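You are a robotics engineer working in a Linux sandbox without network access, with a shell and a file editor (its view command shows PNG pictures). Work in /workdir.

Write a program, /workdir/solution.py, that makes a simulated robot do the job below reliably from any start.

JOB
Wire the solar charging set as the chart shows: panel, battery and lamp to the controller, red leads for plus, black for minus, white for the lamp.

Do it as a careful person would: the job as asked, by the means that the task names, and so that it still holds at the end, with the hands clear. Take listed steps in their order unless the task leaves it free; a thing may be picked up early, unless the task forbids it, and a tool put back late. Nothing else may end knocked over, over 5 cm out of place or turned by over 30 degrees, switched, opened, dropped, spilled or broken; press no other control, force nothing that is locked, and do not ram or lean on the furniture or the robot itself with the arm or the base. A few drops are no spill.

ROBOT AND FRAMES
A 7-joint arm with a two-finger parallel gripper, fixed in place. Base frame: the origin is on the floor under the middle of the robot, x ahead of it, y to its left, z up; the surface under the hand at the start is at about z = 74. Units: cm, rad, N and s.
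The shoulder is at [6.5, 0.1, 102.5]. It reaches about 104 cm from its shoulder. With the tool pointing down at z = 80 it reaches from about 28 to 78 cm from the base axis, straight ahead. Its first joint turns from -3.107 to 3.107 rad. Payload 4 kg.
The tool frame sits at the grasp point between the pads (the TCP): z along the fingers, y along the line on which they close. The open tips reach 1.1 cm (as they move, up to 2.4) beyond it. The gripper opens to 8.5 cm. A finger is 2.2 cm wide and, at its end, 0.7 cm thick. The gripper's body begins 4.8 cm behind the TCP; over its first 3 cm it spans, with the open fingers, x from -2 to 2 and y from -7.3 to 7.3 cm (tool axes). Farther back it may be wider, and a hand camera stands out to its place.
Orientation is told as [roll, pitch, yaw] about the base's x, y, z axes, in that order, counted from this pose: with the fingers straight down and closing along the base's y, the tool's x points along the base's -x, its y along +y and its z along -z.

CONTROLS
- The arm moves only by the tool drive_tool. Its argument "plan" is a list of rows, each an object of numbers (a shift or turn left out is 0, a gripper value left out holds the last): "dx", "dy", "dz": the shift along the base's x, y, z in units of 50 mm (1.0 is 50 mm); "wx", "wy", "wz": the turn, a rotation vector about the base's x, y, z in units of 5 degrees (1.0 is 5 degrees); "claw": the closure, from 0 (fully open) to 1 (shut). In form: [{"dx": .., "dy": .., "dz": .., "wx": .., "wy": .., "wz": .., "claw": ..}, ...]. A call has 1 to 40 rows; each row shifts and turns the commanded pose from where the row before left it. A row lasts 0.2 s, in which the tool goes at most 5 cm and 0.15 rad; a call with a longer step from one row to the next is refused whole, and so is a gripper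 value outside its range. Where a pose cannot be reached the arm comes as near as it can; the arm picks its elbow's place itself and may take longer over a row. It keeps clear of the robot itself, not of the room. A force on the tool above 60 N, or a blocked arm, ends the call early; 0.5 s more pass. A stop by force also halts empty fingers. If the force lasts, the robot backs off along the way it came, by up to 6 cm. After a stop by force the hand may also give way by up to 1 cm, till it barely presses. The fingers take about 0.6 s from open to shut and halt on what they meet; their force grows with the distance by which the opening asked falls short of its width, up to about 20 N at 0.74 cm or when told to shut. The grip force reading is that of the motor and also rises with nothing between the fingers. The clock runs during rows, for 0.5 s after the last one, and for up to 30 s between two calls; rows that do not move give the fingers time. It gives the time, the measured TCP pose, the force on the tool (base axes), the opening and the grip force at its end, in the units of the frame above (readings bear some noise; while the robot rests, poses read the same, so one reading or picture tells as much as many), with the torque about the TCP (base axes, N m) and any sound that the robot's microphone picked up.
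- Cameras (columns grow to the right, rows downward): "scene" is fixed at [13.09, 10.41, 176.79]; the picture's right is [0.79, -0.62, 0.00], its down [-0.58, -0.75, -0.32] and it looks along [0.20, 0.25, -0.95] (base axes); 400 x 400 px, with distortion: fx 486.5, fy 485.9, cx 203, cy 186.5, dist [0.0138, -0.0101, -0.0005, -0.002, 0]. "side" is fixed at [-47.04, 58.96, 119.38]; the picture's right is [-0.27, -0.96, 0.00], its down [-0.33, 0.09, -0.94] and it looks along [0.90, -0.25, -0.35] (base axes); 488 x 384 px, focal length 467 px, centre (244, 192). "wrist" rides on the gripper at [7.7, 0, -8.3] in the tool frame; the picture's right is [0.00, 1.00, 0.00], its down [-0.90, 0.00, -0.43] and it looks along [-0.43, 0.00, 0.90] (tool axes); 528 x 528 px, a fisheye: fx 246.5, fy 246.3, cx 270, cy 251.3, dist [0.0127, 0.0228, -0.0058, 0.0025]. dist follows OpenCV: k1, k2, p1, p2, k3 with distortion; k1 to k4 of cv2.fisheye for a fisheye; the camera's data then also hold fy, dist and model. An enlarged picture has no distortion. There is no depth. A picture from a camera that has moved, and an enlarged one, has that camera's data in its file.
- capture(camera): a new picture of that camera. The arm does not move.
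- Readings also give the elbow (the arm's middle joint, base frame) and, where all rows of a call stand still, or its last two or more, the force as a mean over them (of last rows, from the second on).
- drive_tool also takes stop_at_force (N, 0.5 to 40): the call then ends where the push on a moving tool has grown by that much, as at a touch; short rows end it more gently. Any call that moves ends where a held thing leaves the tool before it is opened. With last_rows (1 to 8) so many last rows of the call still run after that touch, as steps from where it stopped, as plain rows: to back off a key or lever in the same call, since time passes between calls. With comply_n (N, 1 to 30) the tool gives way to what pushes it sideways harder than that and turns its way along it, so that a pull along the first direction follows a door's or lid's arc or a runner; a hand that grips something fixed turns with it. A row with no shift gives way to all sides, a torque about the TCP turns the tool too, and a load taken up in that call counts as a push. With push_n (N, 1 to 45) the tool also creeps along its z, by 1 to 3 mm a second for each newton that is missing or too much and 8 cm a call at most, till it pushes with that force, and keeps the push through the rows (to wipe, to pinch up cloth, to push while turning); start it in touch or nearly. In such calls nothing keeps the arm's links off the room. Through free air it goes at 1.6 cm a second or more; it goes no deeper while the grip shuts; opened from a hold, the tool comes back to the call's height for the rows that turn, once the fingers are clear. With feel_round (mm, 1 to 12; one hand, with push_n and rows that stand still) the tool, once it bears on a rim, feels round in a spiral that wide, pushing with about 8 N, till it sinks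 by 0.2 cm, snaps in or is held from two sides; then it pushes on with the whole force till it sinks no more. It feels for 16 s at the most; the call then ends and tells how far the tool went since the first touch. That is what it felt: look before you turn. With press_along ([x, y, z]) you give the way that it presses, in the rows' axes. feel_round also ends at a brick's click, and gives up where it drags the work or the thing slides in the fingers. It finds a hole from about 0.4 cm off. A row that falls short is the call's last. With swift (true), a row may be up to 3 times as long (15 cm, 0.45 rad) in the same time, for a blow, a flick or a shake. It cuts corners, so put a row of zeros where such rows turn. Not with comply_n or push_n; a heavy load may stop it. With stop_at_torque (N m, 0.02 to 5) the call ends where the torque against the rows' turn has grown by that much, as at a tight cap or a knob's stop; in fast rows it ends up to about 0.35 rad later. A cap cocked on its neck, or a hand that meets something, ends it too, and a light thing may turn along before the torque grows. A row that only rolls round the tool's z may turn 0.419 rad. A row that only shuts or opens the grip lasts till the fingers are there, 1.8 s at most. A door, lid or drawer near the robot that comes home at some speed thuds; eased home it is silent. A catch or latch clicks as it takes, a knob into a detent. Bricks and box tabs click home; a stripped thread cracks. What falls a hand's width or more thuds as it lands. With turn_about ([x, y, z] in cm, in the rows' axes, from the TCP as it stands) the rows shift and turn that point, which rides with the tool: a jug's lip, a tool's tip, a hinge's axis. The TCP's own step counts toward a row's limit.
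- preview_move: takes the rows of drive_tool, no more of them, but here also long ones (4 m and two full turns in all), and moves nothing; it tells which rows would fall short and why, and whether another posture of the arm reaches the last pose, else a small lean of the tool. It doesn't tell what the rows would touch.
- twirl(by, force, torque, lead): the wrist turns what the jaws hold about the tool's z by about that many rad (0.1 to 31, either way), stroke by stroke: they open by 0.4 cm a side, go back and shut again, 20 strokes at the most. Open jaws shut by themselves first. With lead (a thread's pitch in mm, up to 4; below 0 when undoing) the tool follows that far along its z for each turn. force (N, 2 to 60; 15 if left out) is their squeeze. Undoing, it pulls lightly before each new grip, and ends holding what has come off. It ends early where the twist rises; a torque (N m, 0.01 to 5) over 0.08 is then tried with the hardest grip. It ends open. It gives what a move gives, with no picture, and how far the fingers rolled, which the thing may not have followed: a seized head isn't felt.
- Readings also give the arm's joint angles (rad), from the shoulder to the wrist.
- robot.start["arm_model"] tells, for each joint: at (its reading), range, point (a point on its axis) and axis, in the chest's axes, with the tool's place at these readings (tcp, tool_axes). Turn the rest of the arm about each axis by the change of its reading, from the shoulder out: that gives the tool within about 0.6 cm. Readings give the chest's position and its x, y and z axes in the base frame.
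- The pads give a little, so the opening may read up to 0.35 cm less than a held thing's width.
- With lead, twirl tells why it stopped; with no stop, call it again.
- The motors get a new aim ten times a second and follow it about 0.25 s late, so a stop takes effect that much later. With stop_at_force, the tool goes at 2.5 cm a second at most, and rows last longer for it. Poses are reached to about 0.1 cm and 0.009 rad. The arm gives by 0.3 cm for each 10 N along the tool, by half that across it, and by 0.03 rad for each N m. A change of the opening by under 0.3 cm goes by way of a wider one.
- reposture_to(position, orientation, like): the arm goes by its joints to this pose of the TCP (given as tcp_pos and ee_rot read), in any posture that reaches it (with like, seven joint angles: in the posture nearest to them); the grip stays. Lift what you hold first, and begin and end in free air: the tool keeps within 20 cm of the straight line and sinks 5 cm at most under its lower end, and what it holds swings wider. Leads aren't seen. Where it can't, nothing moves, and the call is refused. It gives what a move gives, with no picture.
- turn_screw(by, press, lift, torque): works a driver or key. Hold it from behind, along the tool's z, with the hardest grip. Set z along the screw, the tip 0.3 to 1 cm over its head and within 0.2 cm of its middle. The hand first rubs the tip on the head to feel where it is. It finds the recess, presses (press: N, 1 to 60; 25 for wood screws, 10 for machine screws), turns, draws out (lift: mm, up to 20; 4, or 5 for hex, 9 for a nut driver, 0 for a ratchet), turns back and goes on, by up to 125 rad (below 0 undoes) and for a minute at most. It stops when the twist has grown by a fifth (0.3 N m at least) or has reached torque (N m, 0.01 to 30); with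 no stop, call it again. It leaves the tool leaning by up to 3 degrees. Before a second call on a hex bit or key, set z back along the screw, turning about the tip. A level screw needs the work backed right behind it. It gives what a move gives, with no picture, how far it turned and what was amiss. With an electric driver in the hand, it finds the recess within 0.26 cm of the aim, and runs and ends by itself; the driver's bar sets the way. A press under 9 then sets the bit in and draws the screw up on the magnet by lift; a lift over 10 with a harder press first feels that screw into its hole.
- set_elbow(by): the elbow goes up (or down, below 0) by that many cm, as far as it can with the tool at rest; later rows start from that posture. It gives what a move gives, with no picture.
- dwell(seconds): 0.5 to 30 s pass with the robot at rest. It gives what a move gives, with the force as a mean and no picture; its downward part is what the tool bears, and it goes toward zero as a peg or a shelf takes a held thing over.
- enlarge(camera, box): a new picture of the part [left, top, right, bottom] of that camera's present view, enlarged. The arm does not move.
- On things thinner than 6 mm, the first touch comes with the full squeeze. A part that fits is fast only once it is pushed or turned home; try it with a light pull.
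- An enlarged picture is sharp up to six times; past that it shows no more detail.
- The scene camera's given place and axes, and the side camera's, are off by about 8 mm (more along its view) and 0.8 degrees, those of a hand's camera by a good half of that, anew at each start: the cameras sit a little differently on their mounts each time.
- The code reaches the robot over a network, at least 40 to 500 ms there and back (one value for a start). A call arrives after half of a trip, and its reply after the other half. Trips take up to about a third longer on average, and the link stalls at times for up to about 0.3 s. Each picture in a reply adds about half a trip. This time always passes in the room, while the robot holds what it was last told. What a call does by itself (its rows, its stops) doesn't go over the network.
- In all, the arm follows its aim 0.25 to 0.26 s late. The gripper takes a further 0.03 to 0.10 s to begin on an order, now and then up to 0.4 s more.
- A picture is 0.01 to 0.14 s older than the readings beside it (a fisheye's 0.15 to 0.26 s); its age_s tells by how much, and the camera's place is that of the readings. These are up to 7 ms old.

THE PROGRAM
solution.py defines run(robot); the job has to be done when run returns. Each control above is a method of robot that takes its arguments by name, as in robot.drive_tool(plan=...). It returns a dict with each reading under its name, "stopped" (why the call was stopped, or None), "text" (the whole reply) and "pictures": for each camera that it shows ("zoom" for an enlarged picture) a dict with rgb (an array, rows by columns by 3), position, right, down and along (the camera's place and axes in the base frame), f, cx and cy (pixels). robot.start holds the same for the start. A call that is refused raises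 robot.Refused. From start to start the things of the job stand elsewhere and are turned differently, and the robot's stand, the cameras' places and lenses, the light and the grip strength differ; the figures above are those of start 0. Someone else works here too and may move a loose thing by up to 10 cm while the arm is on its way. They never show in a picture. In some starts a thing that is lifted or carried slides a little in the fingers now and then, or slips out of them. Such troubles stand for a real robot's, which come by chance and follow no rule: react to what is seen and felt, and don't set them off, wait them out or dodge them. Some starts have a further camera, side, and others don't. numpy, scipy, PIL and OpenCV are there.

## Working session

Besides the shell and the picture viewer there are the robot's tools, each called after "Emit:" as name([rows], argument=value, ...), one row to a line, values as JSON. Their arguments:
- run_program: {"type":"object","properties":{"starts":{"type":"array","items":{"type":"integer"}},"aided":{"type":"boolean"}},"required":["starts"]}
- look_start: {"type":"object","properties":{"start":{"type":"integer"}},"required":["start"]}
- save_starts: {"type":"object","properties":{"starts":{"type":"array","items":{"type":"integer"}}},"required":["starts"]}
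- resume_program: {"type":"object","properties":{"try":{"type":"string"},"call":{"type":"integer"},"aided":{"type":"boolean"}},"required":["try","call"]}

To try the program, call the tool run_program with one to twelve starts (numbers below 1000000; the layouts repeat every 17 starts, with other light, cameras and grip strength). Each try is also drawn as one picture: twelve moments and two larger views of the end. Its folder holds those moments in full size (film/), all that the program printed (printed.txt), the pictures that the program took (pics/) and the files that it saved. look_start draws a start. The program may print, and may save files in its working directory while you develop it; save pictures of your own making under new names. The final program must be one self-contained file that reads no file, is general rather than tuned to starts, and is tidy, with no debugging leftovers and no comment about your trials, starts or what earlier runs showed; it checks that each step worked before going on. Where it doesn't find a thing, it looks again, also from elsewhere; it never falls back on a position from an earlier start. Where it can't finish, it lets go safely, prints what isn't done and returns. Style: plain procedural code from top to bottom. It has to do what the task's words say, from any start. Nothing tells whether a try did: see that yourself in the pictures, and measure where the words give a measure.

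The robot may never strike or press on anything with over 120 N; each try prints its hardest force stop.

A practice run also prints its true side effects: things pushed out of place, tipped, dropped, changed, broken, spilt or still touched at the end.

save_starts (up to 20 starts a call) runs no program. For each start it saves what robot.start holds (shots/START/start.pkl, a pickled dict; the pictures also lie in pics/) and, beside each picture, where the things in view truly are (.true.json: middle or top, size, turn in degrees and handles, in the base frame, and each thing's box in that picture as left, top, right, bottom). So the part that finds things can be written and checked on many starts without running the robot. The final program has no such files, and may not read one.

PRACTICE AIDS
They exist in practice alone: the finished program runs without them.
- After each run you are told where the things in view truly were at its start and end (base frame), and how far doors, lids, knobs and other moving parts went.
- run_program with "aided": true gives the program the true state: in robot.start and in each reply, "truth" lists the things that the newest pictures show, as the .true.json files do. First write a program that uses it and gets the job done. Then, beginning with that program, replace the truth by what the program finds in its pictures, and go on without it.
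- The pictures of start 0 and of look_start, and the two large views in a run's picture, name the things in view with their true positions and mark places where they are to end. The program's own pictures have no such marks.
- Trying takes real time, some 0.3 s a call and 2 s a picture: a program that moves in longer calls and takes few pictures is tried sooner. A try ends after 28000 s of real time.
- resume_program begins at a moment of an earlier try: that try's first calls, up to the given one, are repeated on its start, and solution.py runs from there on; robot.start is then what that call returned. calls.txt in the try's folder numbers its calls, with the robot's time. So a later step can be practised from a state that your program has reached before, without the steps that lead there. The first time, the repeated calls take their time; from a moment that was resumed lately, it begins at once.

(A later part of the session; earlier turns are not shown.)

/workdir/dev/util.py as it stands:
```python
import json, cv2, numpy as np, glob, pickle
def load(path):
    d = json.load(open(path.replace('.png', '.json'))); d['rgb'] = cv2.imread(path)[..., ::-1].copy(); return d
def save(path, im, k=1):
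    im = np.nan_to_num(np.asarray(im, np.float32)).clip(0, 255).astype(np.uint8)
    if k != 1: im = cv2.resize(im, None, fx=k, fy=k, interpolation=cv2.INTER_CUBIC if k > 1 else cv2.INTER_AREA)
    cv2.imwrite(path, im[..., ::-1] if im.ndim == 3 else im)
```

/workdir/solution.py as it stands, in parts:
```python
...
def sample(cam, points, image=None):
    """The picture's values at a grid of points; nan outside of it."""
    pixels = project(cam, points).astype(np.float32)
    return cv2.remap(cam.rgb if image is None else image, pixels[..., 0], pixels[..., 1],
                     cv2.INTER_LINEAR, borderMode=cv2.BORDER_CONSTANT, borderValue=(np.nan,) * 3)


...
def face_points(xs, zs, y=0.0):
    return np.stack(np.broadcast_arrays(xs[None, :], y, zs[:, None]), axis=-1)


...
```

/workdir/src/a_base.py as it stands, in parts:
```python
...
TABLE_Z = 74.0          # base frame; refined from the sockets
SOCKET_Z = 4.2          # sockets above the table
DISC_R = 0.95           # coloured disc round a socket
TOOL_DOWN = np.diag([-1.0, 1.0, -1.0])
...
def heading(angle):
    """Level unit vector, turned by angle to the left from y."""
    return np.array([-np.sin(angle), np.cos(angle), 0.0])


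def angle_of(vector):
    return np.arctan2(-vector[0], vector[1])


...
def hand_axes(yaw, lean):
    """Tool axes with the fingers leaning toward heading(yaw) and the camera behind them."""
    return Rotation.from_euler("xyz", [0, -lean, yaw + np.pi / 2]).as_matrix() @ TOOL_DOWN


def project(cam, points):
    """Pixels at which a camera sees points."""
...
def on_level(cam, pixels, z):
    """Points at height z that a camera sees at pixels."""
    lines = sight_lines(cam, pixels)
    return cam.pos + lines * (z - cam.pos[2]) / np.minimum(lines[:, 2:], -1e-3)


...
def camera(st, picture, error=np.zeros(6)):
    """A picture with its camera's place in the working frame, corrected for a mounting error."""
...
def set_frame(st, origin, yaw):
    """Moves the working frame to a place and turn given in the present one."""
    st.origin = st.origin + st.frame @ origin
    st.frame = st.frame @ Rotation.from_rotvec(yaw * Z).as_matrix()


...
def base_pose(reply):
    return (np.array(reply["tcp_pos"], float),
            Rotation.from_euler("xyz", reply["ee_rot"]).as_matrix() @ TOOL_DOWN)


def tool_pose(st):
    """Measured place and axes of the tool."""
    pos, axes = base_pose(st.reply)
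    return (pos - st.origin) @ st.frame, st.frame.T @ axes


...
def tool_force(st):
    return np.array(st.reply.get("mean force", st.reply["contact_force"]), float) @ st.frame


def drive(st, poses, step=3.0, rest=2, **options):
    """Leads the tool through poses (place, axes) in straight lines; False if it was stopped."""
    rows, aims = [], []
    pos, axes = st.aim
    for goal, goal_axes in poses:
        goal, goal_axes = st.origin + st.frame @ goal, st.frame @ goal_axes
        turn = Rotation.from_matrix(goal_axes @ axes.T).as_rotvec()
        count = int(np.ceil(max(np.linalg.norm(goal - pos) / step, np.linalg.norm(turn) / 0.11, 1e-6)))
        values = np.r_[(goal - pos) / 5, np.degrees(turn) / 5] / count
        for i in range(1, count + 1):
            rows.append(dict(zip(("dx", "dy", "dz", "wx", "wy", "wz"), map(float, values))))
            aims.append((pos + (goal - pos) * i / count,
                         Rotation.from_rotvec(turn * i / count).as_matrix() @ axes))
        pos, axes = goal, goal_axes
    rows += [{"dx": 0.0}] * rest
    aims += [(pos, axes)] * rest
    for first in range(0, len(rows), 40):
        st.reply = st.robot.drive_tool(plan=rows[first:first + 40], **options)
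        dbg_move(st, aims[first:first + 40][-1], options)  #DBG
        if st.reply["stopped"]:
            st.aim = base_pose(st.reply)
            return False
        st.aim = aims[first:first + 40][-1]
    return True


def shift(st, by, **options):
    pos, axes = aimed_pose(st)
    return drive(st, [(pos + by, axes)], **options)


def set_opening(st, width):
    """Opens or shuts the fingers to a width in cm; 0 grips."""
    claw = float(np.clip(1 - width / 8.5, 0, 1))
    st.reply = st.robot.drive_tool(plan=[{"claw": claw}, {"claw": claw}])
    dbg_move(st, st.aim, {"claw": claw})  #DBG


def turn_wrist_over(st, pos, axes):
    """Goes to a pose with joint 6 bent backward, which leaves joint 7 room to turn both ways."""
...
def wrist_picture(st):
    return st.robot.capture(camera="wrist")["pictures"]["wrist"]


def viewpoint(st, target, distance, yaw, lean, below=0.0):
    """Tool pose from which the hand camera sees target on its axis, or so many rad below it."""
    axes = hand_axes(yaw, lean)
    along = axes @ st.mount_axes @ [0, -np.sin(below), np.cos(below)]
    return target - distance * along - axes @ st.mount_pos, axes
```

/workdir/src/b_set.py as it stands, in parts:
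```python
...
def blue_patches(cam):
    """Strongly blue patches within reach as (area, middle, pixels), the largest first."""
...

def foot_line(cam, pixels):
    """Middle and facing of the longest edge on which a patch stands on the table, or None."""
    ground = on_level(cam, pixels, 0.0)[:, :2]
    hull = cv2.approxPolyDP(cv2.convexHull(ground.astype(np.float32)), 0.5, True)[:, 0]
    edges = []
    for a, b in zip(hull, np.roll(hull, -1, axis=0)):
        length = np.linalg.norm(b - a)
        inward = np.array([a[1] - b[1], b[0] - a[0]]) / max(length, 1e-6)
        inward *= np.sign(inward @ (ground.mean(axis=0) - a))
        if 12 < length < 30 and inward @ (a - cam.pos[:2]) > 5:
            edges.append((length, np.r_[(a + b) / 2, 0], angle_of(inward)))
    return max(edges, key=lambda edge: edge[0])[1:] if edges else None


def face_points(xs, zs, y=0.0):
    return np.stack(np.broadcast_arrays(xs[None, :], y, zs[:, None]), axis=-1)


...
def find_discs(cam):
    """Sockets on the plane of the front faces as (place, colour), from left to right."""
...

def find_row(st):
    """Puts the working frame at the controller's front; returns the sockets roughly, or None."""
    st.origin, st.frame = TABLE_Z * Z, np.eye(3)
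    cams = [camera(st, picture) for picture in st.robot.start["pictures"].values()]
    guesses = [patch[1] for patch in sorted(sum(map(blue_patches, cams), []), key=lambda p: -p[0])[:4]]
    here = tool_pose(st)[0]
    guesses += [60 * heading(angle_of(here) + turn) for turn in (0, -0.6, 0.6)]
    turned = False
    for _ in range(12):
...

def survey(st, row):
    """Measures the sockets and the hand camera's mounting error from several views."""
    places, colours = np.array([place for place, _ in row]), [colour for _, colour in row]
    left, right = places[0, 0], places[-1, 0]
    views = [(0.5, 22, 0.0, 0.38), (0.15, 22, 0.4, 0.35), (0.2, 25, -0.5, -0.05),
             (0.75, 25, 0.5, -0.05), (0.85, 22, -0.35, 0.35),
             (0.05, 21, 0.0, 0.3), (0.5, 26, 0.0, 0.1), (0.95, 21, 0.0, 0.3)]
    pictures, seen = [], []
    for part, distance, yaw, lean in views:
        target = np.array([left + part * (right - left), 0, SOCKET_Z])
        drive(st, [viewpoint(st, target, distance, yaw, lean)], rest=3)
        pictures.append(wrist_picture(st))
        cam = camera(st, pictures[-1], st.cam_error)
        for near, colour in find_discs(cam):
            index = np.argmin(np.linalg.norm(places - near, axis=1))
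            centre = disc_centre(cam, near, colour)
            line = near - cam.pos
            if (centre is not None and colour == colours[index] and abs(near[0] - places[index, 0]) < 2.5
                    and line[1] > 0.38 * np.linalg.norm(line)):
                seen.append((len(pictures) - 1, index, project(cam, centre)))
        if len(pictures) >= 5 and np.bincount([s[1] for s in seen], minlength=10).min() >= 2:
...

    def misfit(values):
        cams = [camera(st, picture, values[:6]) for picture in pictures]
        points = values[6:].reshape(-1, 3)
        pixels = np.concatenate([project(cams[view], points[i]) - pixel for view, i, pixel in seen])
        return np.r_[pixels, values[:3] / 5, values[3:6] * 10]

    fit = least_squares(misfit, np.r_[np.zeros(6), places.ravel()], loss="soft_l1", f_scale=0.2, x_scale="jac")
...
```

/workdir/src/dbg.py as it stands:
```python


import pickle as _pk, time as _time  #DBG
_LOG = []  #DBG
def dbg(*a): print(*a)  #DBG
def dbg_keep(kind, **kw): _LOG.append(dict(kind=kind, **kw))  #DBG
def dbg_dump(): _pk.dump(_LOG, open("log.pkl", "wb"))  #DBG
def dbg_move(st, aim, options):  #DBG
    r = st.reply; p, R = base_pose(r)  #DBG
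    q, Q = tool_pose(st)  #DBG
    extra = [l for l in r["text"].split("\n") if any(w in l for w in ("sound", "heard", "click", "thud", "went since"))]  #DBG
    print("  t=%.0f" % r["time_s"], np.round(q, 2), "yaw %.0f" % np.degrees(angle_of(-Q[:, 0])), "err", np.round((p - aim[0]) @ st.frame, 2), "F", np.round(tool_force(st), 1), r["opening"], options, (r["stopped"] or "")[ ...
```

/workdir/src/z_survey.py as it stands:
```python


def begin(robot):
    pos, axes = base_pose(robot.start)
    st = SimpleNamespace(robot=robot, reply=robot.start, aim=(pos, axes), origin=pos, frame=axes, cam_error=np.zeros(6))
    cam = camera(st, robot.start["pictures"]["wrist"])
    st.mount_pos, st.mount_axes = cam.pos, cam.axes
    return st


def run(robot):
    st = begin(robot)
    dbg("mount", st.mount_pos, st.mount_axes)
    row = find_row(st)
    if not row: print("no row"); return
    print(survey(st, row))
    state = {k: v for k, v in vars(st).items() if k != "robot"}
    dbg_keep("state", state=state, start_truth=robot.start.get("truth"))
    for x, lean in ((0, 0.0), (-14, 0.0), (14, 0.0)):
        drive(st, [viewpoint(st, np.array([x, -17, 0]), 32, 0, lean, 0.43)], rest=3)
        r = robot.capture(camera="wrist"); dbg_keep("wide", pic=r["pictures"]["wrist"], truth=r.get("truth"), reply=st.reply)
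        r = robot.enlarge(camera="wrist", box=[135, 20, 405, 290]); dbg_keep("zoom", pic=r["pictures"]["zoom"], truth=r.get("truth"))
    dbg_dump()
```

View /workdir/view/a.png

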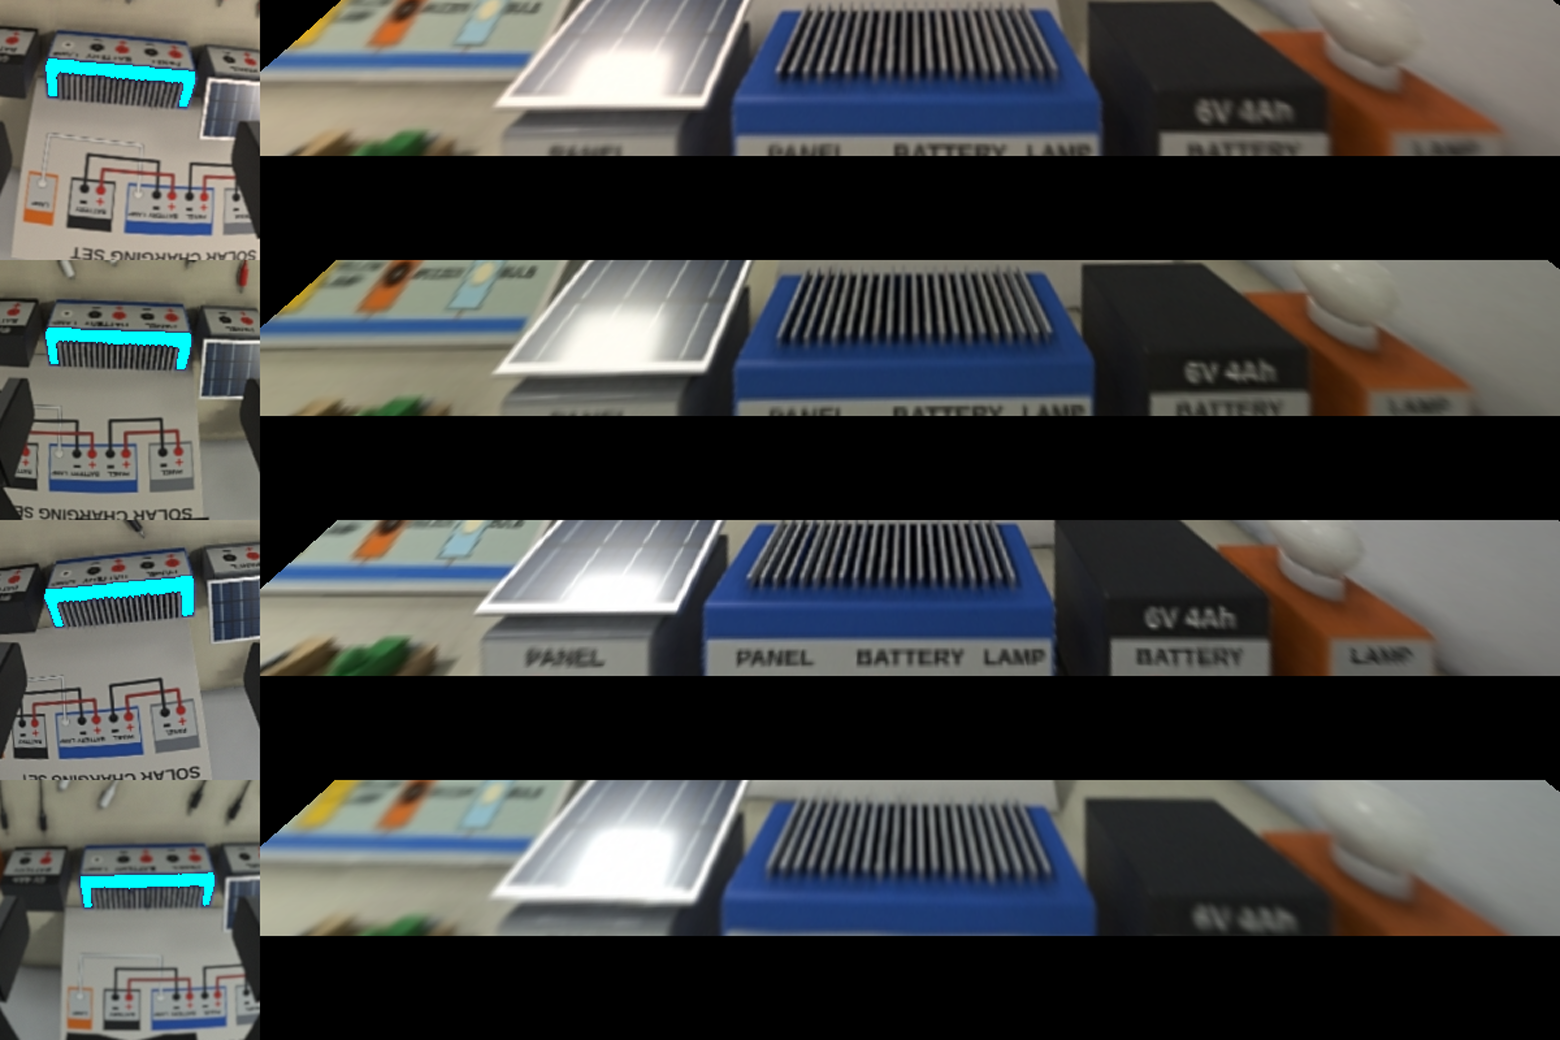

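```bash
cd /workdir; python3 - <<'EOF'
s=open('src/b_set.py').read()
a=s.index('def foot_line'); b=s.index('def face_points')
s=s[:a]+'''def near_edge(cam, pixels, z):
    """Middle and facing of a patch's longest edge toward the camera, taken to lie at height z."""
    ground = on_level(cam, pixels, z)[:, :2]
    hull = cv2.approxPolyDP(cv2.convexHull(ground.astype(np.float32)), 0.5, True)[:, 0].astype(float)
    edges = []
    for a, b in zip(hull, np.roll(hull, -1, axis=0)):
        length = np.linalg.norm(b - a)
        inward = np.array([a[1] - b[1], b[0] - a[0]]) / max(length, 1e-6)
        inward *= np.sign(inward @ (ground.mean(axis=0) - a))
        if 10 < length < 30 and inward @ (a - cam.pos[:2]) > 5:
            edges.append((length, np.r_[(a + b) / 2, 0], angle_of(inward)))
    return max(edges, key=lambda edge: edge[0])[1:] if edges else None


'''+s[b:]
a=s.index('def find_row'); b=s.index('def survey')
s=s[:a]+'''def table_frame(st):
    st.origin, st.frame = TABLE_Z * Z, np.eye(3)


def align_frame(st, picture):
    """Lays the working frame along the sockets in a picture; False if it shows too few."""
    cam = camera(st, picture)
    places = [place for place, colour in find_discs(cam) if colour != "white"]
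    if len(places) < 4:
        return False
    places = on_level(cam, project(cam, places), SOCKET_Z)
    steps = [b - a for i, a in enumerate(places) for b in places[i + 1:]]
    slope = np.median([step[1] / step[0] for step in steps if step[0] > 1])
    set_frame(st, np.median(places[:, 1] - slope * places[:, 0]) * Y, np.arctan(slope))
    return True


def face_controller(st, picture):
    """Puts the working frame at the controller's front, if the picture shows it."""
    table_frame(st)
    cam = camera(st, picture)
    for _, _, pixels in blue_patches(cam)[:3]:
        for z in (7.0, 0.0, 3.5, 9.0):
            edge = near_edge(cam, pixels, z)
            if edge is not None:
                set_frame(st, *edge)
                if align_frame(st, picture):
                    return True
                table_frame(st)
    return False


def full_row(st):
    """Looks along the front faces till the chart's ten sockets are seen; None if they are not."""
    for x, distance, yaw in ((0, 32, 0), (4, 27, 0), (-3, 29, 0.2), (6, 33, -0.2)):
        drive(st, [viewpoint(st, np.array([x, 0, SOCKET_Z]), distance, yaw, 0.3)])
        picture = wrist_picture(st)
        if not align_frame(st, picture):
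            continue
        row = [(place, colour) for place, colour in find_discs(camera(st, picture))
               if abs(place[2] - SOCKET_Z) < 0.6]
        colours = [colour for _, colour in row]
        dbg("row", [(np.round(p, 1).tolist(), c) for p, c in row])  #DBG
        if (len(row) == 10 and colours[6] == colours[9] == "white"
                and all({colours[i], colours[i + 1]} == {"red", "black"} for i in (0, 2, 4, 7))):
            return row
    return None


def find_row(st):
    """Finds the controller and the row of sockets; returns them roughly, or None."""
    table_frame(st)
    shift(st, max(LOOK_Z - tool_pose(st)[0][2], 0) * Z)
    cams = [camera(st, picture) for picture in st.robot.start["pictures"].values()]
    patches = sorted(sum(map(blue_patches, cams), []), key=lambda patch: -patch[0])
    turned = False
    for guess in [patch[1] for patch in patches[:4]] + [tool_pose(st)[0]]:
        bearing = angle_of(guess)
        pos = np.clip(np.linalg.norm(guess[:2]) - 22, 40, 50) * heading(bearing) + LOOK_Z * Z
        turned = turned or turn_wrist_over(st, pos, hand_axes(bearing, 0.25))
        for yaw in (bearing, bearing + 0.6, bearing - 0.6) if turned else ():
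            drive(st, [(pos, hand_axes(yaw, 0.25))])
            if face_controller(st, wrist_picture(st)):
                row = full_row(st)
                if row:
                    return row
                table_frame(st)
    return None


'''+s[b:]
s=s.replace("""    views = [(0.5, 22, 0.0, 0.38), (0.15, 22, 0.4, 0.35), (0.2, 25, -0.5, -0.05),
             (0.75, 25, 0.5, -0.05), (0.85, 22, -0.35, 0.35),""","""    views = [(0.5, 21, 0.0, 0.4), (0.15, 21, 0.4, 0.35), (0.25, 24, -0.45, 0.0),
             (0.7, 24, 0.45, 0.0), (0.85, 21, -0.35, 0.35),""")
open('src/b_set.py','w').write(s)
s=open('src/a_base.py').read()
s=s.replace('DISC_R = 0.95 ','LOOK_Z = 35.0           # height of the hand while it searches\nDISC_R = 0.95 ')
s=s.replace('''        st.aim = aims[first:first + 40][-1]
    return True
''','''        st.aim = aims[first:first + 40][-1]
    pos, axes = base_pose(st.reply)
    if np.linalg.norm(tool_force(st)) < 1.5 and rest >= 2:
        if np.linalg.norm(pos - st.aim[0]) > 0.25:
            st.aim = pos, st.aim[1]
        if Rotation.from_matrix(axes @ st.aim[1].T).magnitude() > 0.02:
            st.aim = st.aim[0], axes
    return True
''')
open('src/a_base.py','w').write(s)
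s=open('src/dbg.py').read()
s=s.replace('def dbg(*a): print(*a)','_OUT = []  #DBG\nnp.set_printoptions(suppress=True, linewidth=200)  #DBG\ndef dbg(*a): _OUT.append(" ".join(map(str, a))); open("dbg.txt", "w").write("\\n".join(_OUT) + "\\n")').replace('    print("  t=','    dbg("  t=')
open('src/dbg.py','w').write(s)
EOF
cat src/a_base.py src/b_set.py src/dbg.py src/z_survey.py > solution.py
cat > dev/t_row.py <<'EOF'
import sys; sys.path[:0]=['.','dev']
from solution import *
from util import *
for s in range(9):
    fs=sorted(glob.glob(f'runs/007_start{s}/pics/*_wrist.png'))[1:3]
    st=SimpleNamespace()
    ok=face_controller(st,load(fs[0])); print(s, ok, st.origin.round(1), np.degrees(angle_of(st.frame[:,1])).round(1))
    align_frame(st,load(fs[1]))
    print('   ',[(np.round(p[[0,2]],1).tolist(),c[0]) for p,c in find_discs(camera(st,load(fs[1])))])
EOF
python3 dev/t_row.py
```

```text
0 True [38.7 46.5 74. ] -44.8
    [([-19.8, 4.2], 'r'), ([-16.2, 4.2], 'b'), ([-7.8, 4.2], 'r'), ([-4.2, 4.2], 'b'), ([0.0, 4.2], 'r'), ([3.7, 4.2], 'b'), ([7.9, 4.1], 'w'), ([16.4, 4.2], 'r'), ([20.0, 4.2], 'b'), ([29.5, 4.2], 'w')]
1 True [48.9 49.6 74. ] -45.5
    [([-19.6, 4.2], 'r'), ([-16.0, 4.2], 'b'), ([-7.8, 4.2], 'r'), ([-4.3, 4.2], 'b'), ([-0.1, 4.2], 'r'), ([3.4, 4.2], 'b'), ([7.5, 4.2], 'w'), ([15.8, 4.2], 'r'), ([19.3, 4.2], 'b'), ([28.6, 4.2], 'w')]
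2 True [45.  47.4 74. ] -45.1
    [([-19.2, 4.2], 'r'), ([-15.7, 4.2], 'b'), ([-7.4, 4.2], 'r'), ([-7.3, 2.5], 'w'), ([-3.9, 4.2], 'b'), ([0.2, 4.2], 'r'), ([3.8, 4.2], 'b'), ([7.9, 4.2], 'w'), ([16.1, 4.2], 'r'), ([19.6, 4.2], 'b'), ([28.7, 4.2], 'w')]
3 True [49.3 35.8 74. ] -45.1
    [([-20.7, 4.2], 'r'), ([-17.0, 4.2], 'b'), ([-8.6, 4.2], 'r'), ([-4.9, 4.2], 'b'), ([-0.7, 4.2], 'r'), ([2.9, 4.2], 'b'), ([7.1, 4.2], 'w'), ([15.4, 4.3], 'r'), ([19.0, 4.3], 'b'), ([28.3, 4.3], 'w')]
4 True [48.9 50.7 74. ] -45.2
    [([-20.2, 4.2], 'r'), ([-16.5, 4.2], 'b'), ([-7.8, 4.3], 'r'), ([-4.1, 4.2], 'b'), ([0.1, 4.2], 'r'), ([3.8, 4.2], 'b'), ([8.1, 4.2], 'w'), ([16.5, 4.2], 'r'), ([20.2, 4.2], 'b'), ([29.6, 4.2], 'w')]
5 False [ 0.  0. 74.] -0.0
    []
6 True [54.8 -9.  74. ] -89.6
    [([-19.3, 4.3], 'r'), ([-15.8, 4.2], 'b'), ([-7.6, 4.2], 'r'), ([-4.0, 4.3], 'b'), ([0.1, 4.3], 'r'), ([3.6, 4.2], 'b'), ([7.8, 4.2], 'w'), ([16.1, 4.2], 'r'), ([19.7, 4.2], 'b'), ([29.0, 4.2], 'w')]
7 True [58.3 41.1 74. ] -44.8
    [([-19.1, 4.1], 'b'), ([-10.7, 4.1], 'r'), ([-7.1, 4.2], 'b'), ([-2.9, 4.2], 'r'), ([0.8, 4.2], 'b'), ([5.0, 4.2], 'w'), ([13.5, 4.2], 'r'), ([17.1, 4.2], 'b'), ([26.6, 4.2], 'w')]
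8 False [ 0.  0. 74.] -0.0
    []
```

```bash
cd /workdir; cat > dev/t_row.py <<'EOF'
import sys; sys.path[:0]=['.','dev']
from solution import *
from util import *
out=[]
for s in (5,8):
    fs=sorted(glob.glob(f'runs/007_start{s}/pics/*_wrist.png'))[1:3]
    st=SimpleNamespace(); table_frame(st)
    p=load(fs[0]); cam=camera(st,p); print(cam.pos)
    P=blue_patches(cam); f=near_edge(cam,P[0][2],7); print(s, f, [(round(a),m.round()) for a,m,_ in P])
    im=cam.rgb.copy(); im[P[0][2][:,1],P[0][2][:,0]]=[0,255,255]
    set_frame(st,*f)
    cam=camera(st,p); print(cam.pos, find_discs(cam))
    face=sample(cam, face_points(np.arange(-50,50,.1),np.arange(10,-2,-.1)))
    out.append(np.hstack([im[200:400,170:370],np.pad(face,((0,80),(0,0),(0,0)))]))
save('view/a.png',np.vstack(out),1.3)
EOF
python3 dev/t_row.py
```

```text
[28.08 26.88 42.55]
5 (array([49.78565979, 50.52005196,  0.        ]), np.float64(-0.7704500715600342)) [(50, array([52., 53.,  5.]))]
[  0.88838735 -32.0811236   42.55      ] [(array([-4.5,  0. ,  3.2]), 'black'), (array([7.5, 0. , 3. ]), 'white')]
[27.53  0.81 42.55]
8 (array([55.97300911,  1.27927494,  0.        ]), np.float64(-1.5694373407677162)) [(54, array([59.,  1.,  5.])), (8, array([35., 49.,  5.]))]
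[  0.43062087 -28.44362058  42.55      ] []
```

View /workdir/view/a.png

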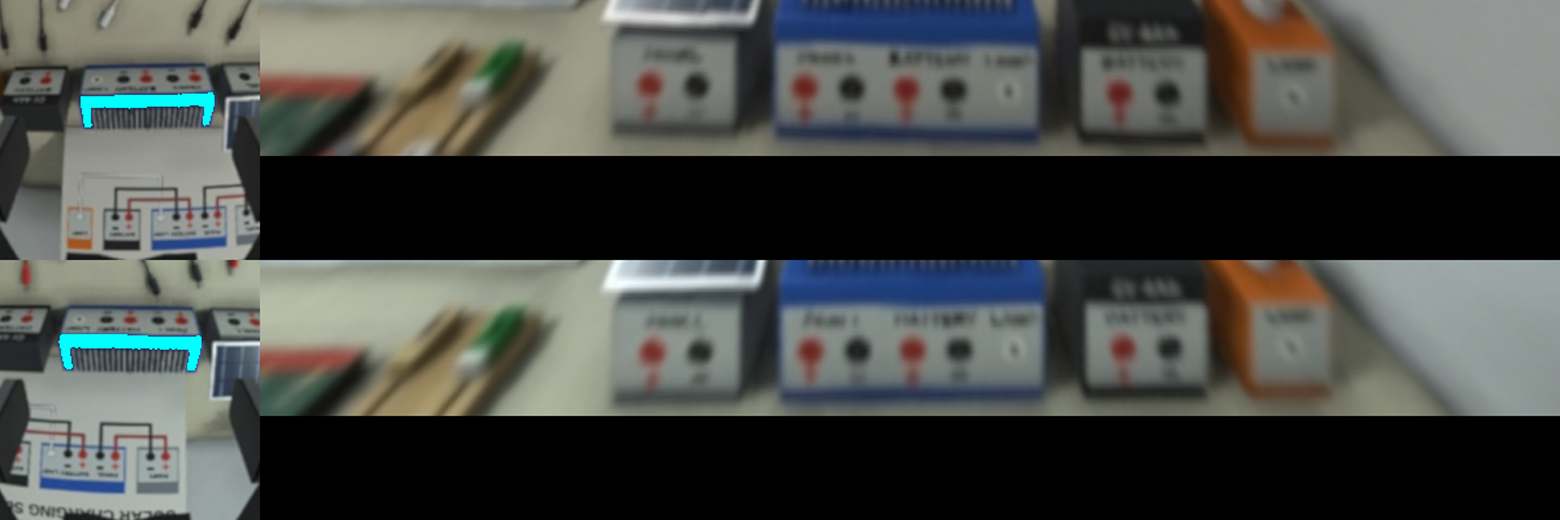

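```bash
cd /workdir; python3 - <<'EOF'
s=open('src/b_set.py').read()
a=s.index('def align_frame'); b=s.index('def survey')
s=s[:a]+'''def align_frame(st, picture):
    """Lays the working frame along the sockets in a picture; False if it shows too few."""
    for depth in (0, -2, 2, -4, 4, -6):
        cam = camera(st, picture)
        cam.pos = cam.pos - depth * Y
        places = [place for place, colour in find_discs(cam) if colour != "white"]
        if len(places) >= 5:
            places = on_level(cam, project(cam, places), SOCKET_Z) + depth * Y
            steps = [b - a for i, a in enumerate(places) for b in places[i + 1:]]
            slope = np.median([step[1] / step[0] for step in steps if step[0] > 1])
            set_frame(st, np.median(places[:, 1] - slope * places[:, 0]) * Y, np.arctan(slope))
            return True
    return False


def full_row(st):
    """Looks along the front faces till the chart's ten sockets are seen; None if they are not."""
    for x, distance, yaw in ((3, 31, 0), (4, 27, 0), (-3, 29, 0.15), (8, 32, -0.15)):
        target = np.array([x, 0, SOCKET_Z])
        drive(st, [viewpoint(st, target, distance, yaw, 0.3)])
        picture = close_picture(st, [target - 30 * X, target + 30 * X])
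        if not align_frame(st, picture):
            continue
        row = [(place, colour) for place, colour in find_discs(camera(st, picture))
               if abs(place[2] - SOCKET_Z) < 0.6]
        colours = [colour for _, colour in row]
        dbg("row", [(np.round(p, 1).tolist(), c) for p, c in row])  #DBG
        if (len(row) == 10 and colours[6] == colours[9] == "white"
                and all({colours[i], colours[i + 1]} == {"red", "black"} for i in (0, 2, 4, 7))):
            return row
    return None


def find_row(st):
    """Finds the controller and the row of sockets; returns them roughly, or None."""
    table_frame(st)
    shift(st, max(LOOK_Z - tool_pose(st)[0][2], 0) * Z)
    cams = [camera(st, picture) for picture in st.robot.start["pictures"].values()]
    patches = sorted(sum(map(blue_patches, cams), []), key=lambda patch: -patch[0])
    turned = False
    for guess in [patch[1] for patch in patches[:4]] + [tool_pose(st)[0]]:
        bearing = angle_of(guess)
        pos = np.clip(np.linalg.norm(guess[:2]) - 22, 40, 50) * heading(bearing) + LOOK_Z * Z
        turned = turned or turn_wrist_over(st, pos, hand_axes(bearing, 0.25))
        for yaw in (bearing, bearing + 0.6, bearing - 0.6) if turned else ():
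            drive(st, [(pos, hand_axes(yaw, 0.25))])
            cam = camera(st, wrist_picture(st))
            edges = [near_edge(cam, pixels, 6.0) for area, _, pixels in blue_patches(cam) if area > 30]
            if edges and edges[0]:
                set_frame(st, *edges[0])
                row = full_row(st)
                if row:
                    return row
                table_frame(st)
    return None


'''+s[b:]
s=s.replace('''        pictures.append(wrist_picture(st))
        cam = camera(st, pictures[-1], st.cam_error)''','''        pictures.append(close_picture(st, [target - 15 * X, target + 15 * X]))
        cam = camera(st, pictures[-1])''')
open('src/b_set.py','w').write(s)
s=open('src/a_base.py').read()
s=s.replace('''def viewpoint(''','''def close_picture(st, points):
    """An enlarged picture of the hand camera that takes in these points."""
    pos, axes = tool_pose(st)
    lens = SimpleNamespace(**vars(st.lens))
    lens.pos, lens.axes = pos + axes @ lens.pos, axes @ lens.axes
    pixels = project(lens, points)
    middle = (pixels.min(axis=0) + pixels.max(axis=0)) / 2
    half = np.maximum(np.ptp(pixels, axis=0) / 2, 30)
    size = lens.rgb.shape[1::-1]
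    box = np.r_[np.maximum(middle - half, 0), np.minimum(middle + half, size)]
    return st.robot.enlarge(camera="wrist", box=[int(v) for v in box])["pictures"]["zoom"]


def viewpoint(''').replace('st.mount_axes','st.lens.axes').replace('st.mount_pos','st.lens.pos')
open('src/a_base.py','w').write(s)
s=open('src/z_survey.py').read()
s=s.replace('''    cam = camera(st, robot.start["pictures"]["wrist"])
    st.mount_pos, st.mount_axes = cam.pos, cam.axes
''','''    st.lens = camera(st, robot.start["pictures"]["wrist"])
''').replace('dbg("mount", st.mount_pos, st.mount_axes)','dbg("mount", st.lens.pos, st.lens.axes)')
open('src/z_survey.py','w').write(s)
EOF
cat src/a_base.py src/b_set.py src/dbg.py src/z_survey.py > solution.py
```

```text
(no output)
```

Emit:
run_program(starts=[5,8], aided=true)

```text
start 5: the program ran to its end; ended at 66 s after 32 calls; force stops 0; side effects: none; picture: runs/008_start5/film.png
truly, at the start (base frame, cm): red patch lead middle [16.3, 57.0, 74.3]; red lead plug middle [25.3, 62.9, 74.6], turned -76.0 degrees; red lead plug middle [26.9, 56.2, 74.6], turned -76.0 degrees; black patch lead middle [27.3, 48.6, 74.3]; black lead plug middle [34.8, 56.2, 74.6], turned -63.0 degrees; black lead plug middle [37.9, 50.2, 74.6], turned -63.0 degrees; white patch lead middle [36.8, 33.7, 74.3]; white lead plug middle [46.8, 40.0, 74.6], turned -75.0 degrees; white lead plug middle [48.6, 33.4, 74.6], turned -75.0 degrees; black patch lead middle [51.9, 26.5, 74.3]; black lead plug middle [57.5, 35.6, 74.6], turned -50.0 degrees; black lead plug middle [61.9, 30.3, 74.6], turned -50.0 degrees; red patch lead middle [53.8, 13.5, 74.3]; red lead plug middle [59.8, 22.4, 74.6], turned -53.0 degrees; red lead plug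 middle [64.0, 16.9, 74.6], turned -53.0 degrees
truly, at the end (base frame, cm): red patch lead middle [16.3, 57.0, 74.3]; red lead plug middle [25.3, 62.9, 74.6], turned -76.0 degrees; red lead plug middle [26.9, 56.2, 74.6], turned -76.0 degrees; black patch lead middle [27.3, 48.6, 74.3]; black lead plug middle [34.8, 56.2, 74.6], turned -63.0 degrees; black lead plug middle [37.9, 50.2, 74.6], turned -63.0 degrees; white patch lead middle [36.8, 33.7, 74.3]; white lead plug middle [46.8, 40.0, 74.6], turned -75.0 degrees; white lead plug middle [48.6, 33.4, 74.6], turned -75.0 degrees; black patch lead middle [51.9, 26.5, 74.3]; black lead plug middle [57.5, 35.6, 74.6], turned -50.0 degrees; black lead plug middle [61.9, 30.3, 74.6], turned -50.0 degrees; red patch lead middle [53.8, 13.5, 74.3]; red lead plug middle [59.8, 22.4, 74.6], turned -53.0 degrees; red lead plug middle [64.0, 16.9, 74.6], turned -53.0 degrees; wiring chart middle [63.9, 72.0, 87.3], turned -47.0 degrees
True

start 8: the program ran to its end; ended at 73 s after 31 calls; force stops 0; side effects: none; picture: runs/008_start8/film.png
truly, at the start (base frame, cm): red patch lead middle [36.4, 19.7, 74.3]; red lead plug middle [46.5, 23.2, 74.6], turned -89.0 degrees; red lead plug middle [46.6, 16.4, 74.6], turned -89.0 degrees; black patch lead middle [41.3, 4.1, 74.3]; black lead plug middle [49.4, 11.1, 74.6], turned -68.0 degrees; black lead plug middle [52.0, 4.8, 74.6], turned -68.0 degrees; white patch lead middle [33.5, -10.4, 74.2]; white lead plug middle [43.1, -3.8, 74.6], turned -70.0 degrees; white lead plug middle [45.5, -10.2, 74.6], turned -70.0 degrees; black patch lead middle [31.3, -21.4, 74.3]; black lead plug middle [38.3, -13.3, 74.6], turned -60.0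 degrees; black lead plug middle [41.8, -19.1, 74.6], turned -59.0 degrees; red patch lead middle [41.0, -21.9, 74.3]; red lead plug middle [50.1, -15.4, 74.6], turned -99.0 degrees; red lead plug middle [49.1, -22.1, 74.6], turned -99.0 degrees
truly, at the end (base frame, cm): red patch lead middle [36.4, 19.7, 74.3]; red lead plug middle [46.5, 23.2, 74.6], turned -89.0 degrees; red lead plug middle [46.6, 16.4, 74.6], turned -89.0 degrees; black patch lead middle [41.3, 4.1, 74.3]; black lead plug middle [49.4, 11.1, 74.6], turned -68.0 degrees; black lead plug middle [52.0, 4.8, 74.6], turned -68.0 degrees; white patch lead middle [33.5, -10.4, 74.2]; white lead plug middle [43.1, -3.8, 74.6], turned -70.0 degrees; white lead plug middle [45.5, -10.2, 74.6], turned -70.0 degrees; black patch lead middle [31.3, -21.4, 74.3]; black lead plug middle [38.3, -13.3, 74.6], turned -60.0 degrees; black lead plug middle [41.8, -19.1, 74.6], turned -59.0 degrees; red patch lead middle [41.0, -21.9, 74.3]; red lead plug middle [50.1, -15.4, 74.6], turned -99.0 degrees; red lead plug middle [49.1, -22.1, 74.6], turned -99.0 degrees; wiring chart middle [76.4, -10.2, 87.3], turned -91.0 degrees
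True
```

```bash
cd /workdir; cat runs/008_start5/dbg.txt; grep -A4 survey runs/008_start8/dbg.txt; python3 -c "
import cv2,glob,json
for f in sorted(glob.glob('runs/008_start5/pics/*zoom.png')): print(f, cv2.imread(f).shape, json.load(open(f[:-3]+'json'))['f'])"
```

```text
mount [ 7.61  0.02 -8.22] [[ 0.0005 -0.902  -0.4318]
 [ 1.      0.0009 -0.0006]
 [ 0.0009 -0.4318  0.902 ]]
  t=1 [35.84 28.81 35.15] yaw -90 err [0. 0. 0.] F [0. 0. 0.] 8.53 {}  [] [0.7, 0.2, -0.1, 1.4, 0.0, 1.5, 2.4]
  t=13 [34.33 34.52 35.02] yaw -45 err [0. 0. 0.] F [-0.6  0.3 -0.9] 8.53 {'reposture': [1.1926923988046598, 0.3, 0.3, 1.6, 2.7, -1.2, 0.0]}  [] [1.4, 0.1, 0.6, 1.6, 3.1, -1.2, -0.0]
  t=14 [34.32 34.62 35.02] yaw -45 err [-0.01  0.07  0.02] F [ 0.  -0.2 -0.2] 8.53 {}  [] [1.4, 0.2, 0.6, 1.6, 3.1, -1.2, -0.0]
  t=17 [  2.84 -11.34  21.43] yaw 0 err [-0.16  0.01  0.08] F [-0.2  0.8 -0.2] 8.53 {}  [] [1.2, 0.5, 0.5, 1.6, 2.8, -0.8, 0.2]
row [([-18.8, 0.0, 4.2], 'red'), ([-15.4, 0.0, 4.2], 'black'), ([-7.3, 0.0, 4.2], 'red'), ([-3.8, 0.0, 4.2], 'black'), ([0.3, 0.0, 4.2], 'red'), ([3.8, 0.0, 4.2], 'black'), ([7.8, 0.0, 4.2], 'white'), ([16.0, 0.0, 4.2], 'red'), ([19.5, 0.0, 4.2], 'black'), ([28.6, 0.0, 4.2], 'white')]
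  t=20 [ 4.94 -5.63 13.47] yaw -0 err [ 0.04 -0.11 -0.04] F [ 0.1  0.3 -0.4] 8.53 {}  [] [1.1, 0.6, 0.4, 1.7, 2.6, -0.5, 0.4]
  t=22 [-9.84 -4.61 13.93] yaw 23 err [-0.12  0.04  0.16] F [-0.6  0.1 -0.1] 8.53 {}  [] [1.2, 0.7, 0.3, 1.5, 2.7, -0.7, 0.5]
  t=26 [-8.23 -2.55 17.6 ] yaw -26 err [-0.09 -0.07 -0.03] F [-0.2 -0.1  0.2] 8.53 {}  [] [1.2, 1.0, 0.6, 0.8, 2.6, -1.5, -0.4]
  t=29 [15.54 -2.55 17.57] yaw 26 err [-0.04 -0.08 -0.06] F [ 0.2 -0.1 -0. ] 8.53 {}  [] [0.8, 1.0, 0.6, 0.8, 2.7, -1.5, 0.8]
  t=32 [19.67 -4.84 13.69] yaw -20 err [-0.1  -0.09 -0.08] F [0.4 0.2 0. ] 8.53 {}  [] [1.0, 0.8, 0.7, 1.5, 2.4, -0.7, 0.4]
  t=37 [-16.54  -4.42  14.17] yaw -0 err [-0.11  0.14  0.16] F [-0.3  0.1  0.2] 8.53 {}  [] [1.6, 0.9, 0.7, 1.3, 2.6, -0.9, 0.0]
  t=40 [ 4.63 -5.03 19.15] yaw -0 err [-0.28  0.09  0.16] F [0.3 0.  0. ] 8.53 {}  [] [1.1, 0.8, 0.7, 1.2, 2.6, -1.2, 0.3]
  t=43 [26.44 -4.83 13.99] yaw 0 err [ 0.2  -0.27 -0.02] F [ 0.5 -0.  -0.3] 8.53 {}  [] [0.7, 0.8, 0.6, 1.3, 2.4, -0.9, 0.8]
survey 34 rms 0.13431827358506032 err [-0.0884  0.1074 -0.7398 -0.0026  0.0007  0.0004] -0.002112322862907068 0.33332722061466874
origin [49.11 50.67 73.94] -45.022409113025894 
 [[-19.57 -15.96  -7.57  -3.98   0.23   3.82   8.01  16.43  20.03  29.42]
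 [  0.02   0.01   0.    -0.    -0.02  -0.04  -0.03   0.03   0.04  -0.01]
 [  4.17   4.18   4.2    4.21   4.24   4.28   4.21   4.16   4.16   4.2 ]]
  t=60 [ 0.13 -9.78 23.73] yaw -0 err [ 0.14  0.14 -0.05] F [-0.3 -0.3  0.1] 8.53 {}  [] [1.2, 0.7, 0.7, 1.1, 2.7, -1.4, 0.2]
  t=62 [-14.02  -9.86  23.74] yaw -0 err [-0.01  0.06 -0.04] F [-0.2 -0.1  0.1] 8.53 {}  [] [1.4, 0.8, 0.7, 1.0, 2.6, -1.5, -0.0]
  t=66 [14.   -9.87 23.61] yaw -0 err [ 0.01  0.04 -0.17] F [0.7 0.2 0.1] 8.53 {}  [] [1.0, 0.7, 0.7, 1.1, 2.7, -1.4, 0.5]
survey 34 rms 0.11074834890879799 err [ 0.0835 -0.0285 -0.8543 -0.0056 -0.0068  0.0056] -0.008580211028160888 0.2227843672607699
origin [55.59  1.18 73.94] -90.02998080593525 
 [[-19.6  -15.99  -7.6   -4.     0.21   3.8    8.    16.4   20.    29.39]
 [ -0.    -0.01  -0.     0.    -0.02   0.02  -0.01   0.02   0.01  -0.03]
 [  4.18   4.2    4.2    4.2    4.24   4.2    4.2    4.18   4.21   4.24]]
runs/008_start5/pics/008_zoom.png (528, 528, 3) 271.9
runs/008_start5/pics/011_zoom.png (528, 528, 3) 368.0
runs/008_start5/pics/013_zoom.png (528, 528, 3) 385.1
runs/008_start5/pics/016_zoom.png (528, 528, 3) 462.7
runs/008_start5/pics/018_zoom.png (528, 528, 3) 462.3
runs/008_start5/pics/021_zoom.png (528, 528, 3) 382.4
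runs/008_start5/pics/023_zoom.png (528, 528, 3) 367.7
runs/008_start5/pics/026_zoom.png (528, 528, 3) 455.5
runs/008_start5/pics/028_zoom.png (528, 528, 3) 370.8
runs/008_start5/pics/032_zoom.png (528, 528, 3) 302.2
runs/008_start5/pics/035_zoom.png (528, 528, 3) 302.2
runs/008_start5/pics/039_zoom.png (528, 528, 3) 302.2
```

```bash
cd /workdir; python3 - <<'EOF'
s=open('src/b_set.py').read()
s=s.replace("[target - 15 * X, target + 15 * X]","[target - 18 * X, target + 18 * X]")
s=s.replace('''    def misfit(values):
        cams = [camera(st, picture, values[:6]) for picture in pictures]
        points = values[6:].reshape(-1, 3)
        pixels = np.concatenate([project(cams[view], points[i]) - pixel for view, i, pixel in seen])
        return np.r_[pixels, values[:3] / 5, values[3:6] * 10]
''','''    dbg_keep("survey", pictures=pictures, seen=seen, places=places, origin=st.origin, frame=st.frame)  #DBG
    view, index, pixels = map(np.array, zip(*seen))
    lenses = [dict(picture, rgb=0) for picture in pictures]

    def misfit(values):
        points = values[6:].reshape(-1, 3)
        expected = np.array([project(camera(st, lens, values[:6]), points) for lens in lenses])
        return np.r_[(expected[view, index] - pixels).ravel(), values[:3] / 5, values[3:6] * 10]
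''')
open('src/b_set.py','w').write(s)
s=open('src/z_survey.py').read()
s=s.replace('''    for x, lean in ((0, 0.0), (-14, 0.0), (14, 0.0)):
        drive(st, [viewpoint(st, np.array([x, -17, 0]), 32, 0, lean, 0.43)], rest=3)
        r = robot.capture(camera="wrist"); dbg_keep("wide", pic=r["pictures"]["wrist"], truth=r.get("truth"), reply=st.reply)
        r = robot.enlarge(camera="wrist", box=[135, 20, 405, 290]); dbg_keep("zoom", pic=r["pictures"]["zoom"], truth=r.get("truth"))
''','''    for x in (-12, 5, 22):
        drive(st, [viewpoint(st, np.array([x, -16, 0]), 30, 0, -0.15, 0.28)], rest=3)
        r = robot.enlarge(camera="wrist", box=[150, 60, 390, 300]); dbg_keep("zoom", pic=r["pictures"]["zoom"], truth=r.get("truth"))
    drive(st, [viewpoint(st, np.array([5, -16, 0]), 34, 0, -0.15, 0.28)], rest=3)
    r = robot.capture(camera="wrist"); dbg_keep("wide", pic=r["pictures"]["wrist"], truth=r.get("truth"), reply=st.reply)
    drive(st, [(np.array([5, -12, 22]), hand_axes(0, -0.3))], rest=3)
    set_opening(st, 1.3); shift(st, 0*Z)
    r = robot.enlarge(camera="wrist", box=[200, 250, 340, 390]); dbg_keep("fingers", pic=r["pictures"]["zoom"], reply=st.reply)
''')
open('src/z_survey.py','w').write(s)
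EOF
cat src/a_base.py src/b_set.py src/dbg.py src/z_survey.py > solution.py
```

```text
(no output)
```

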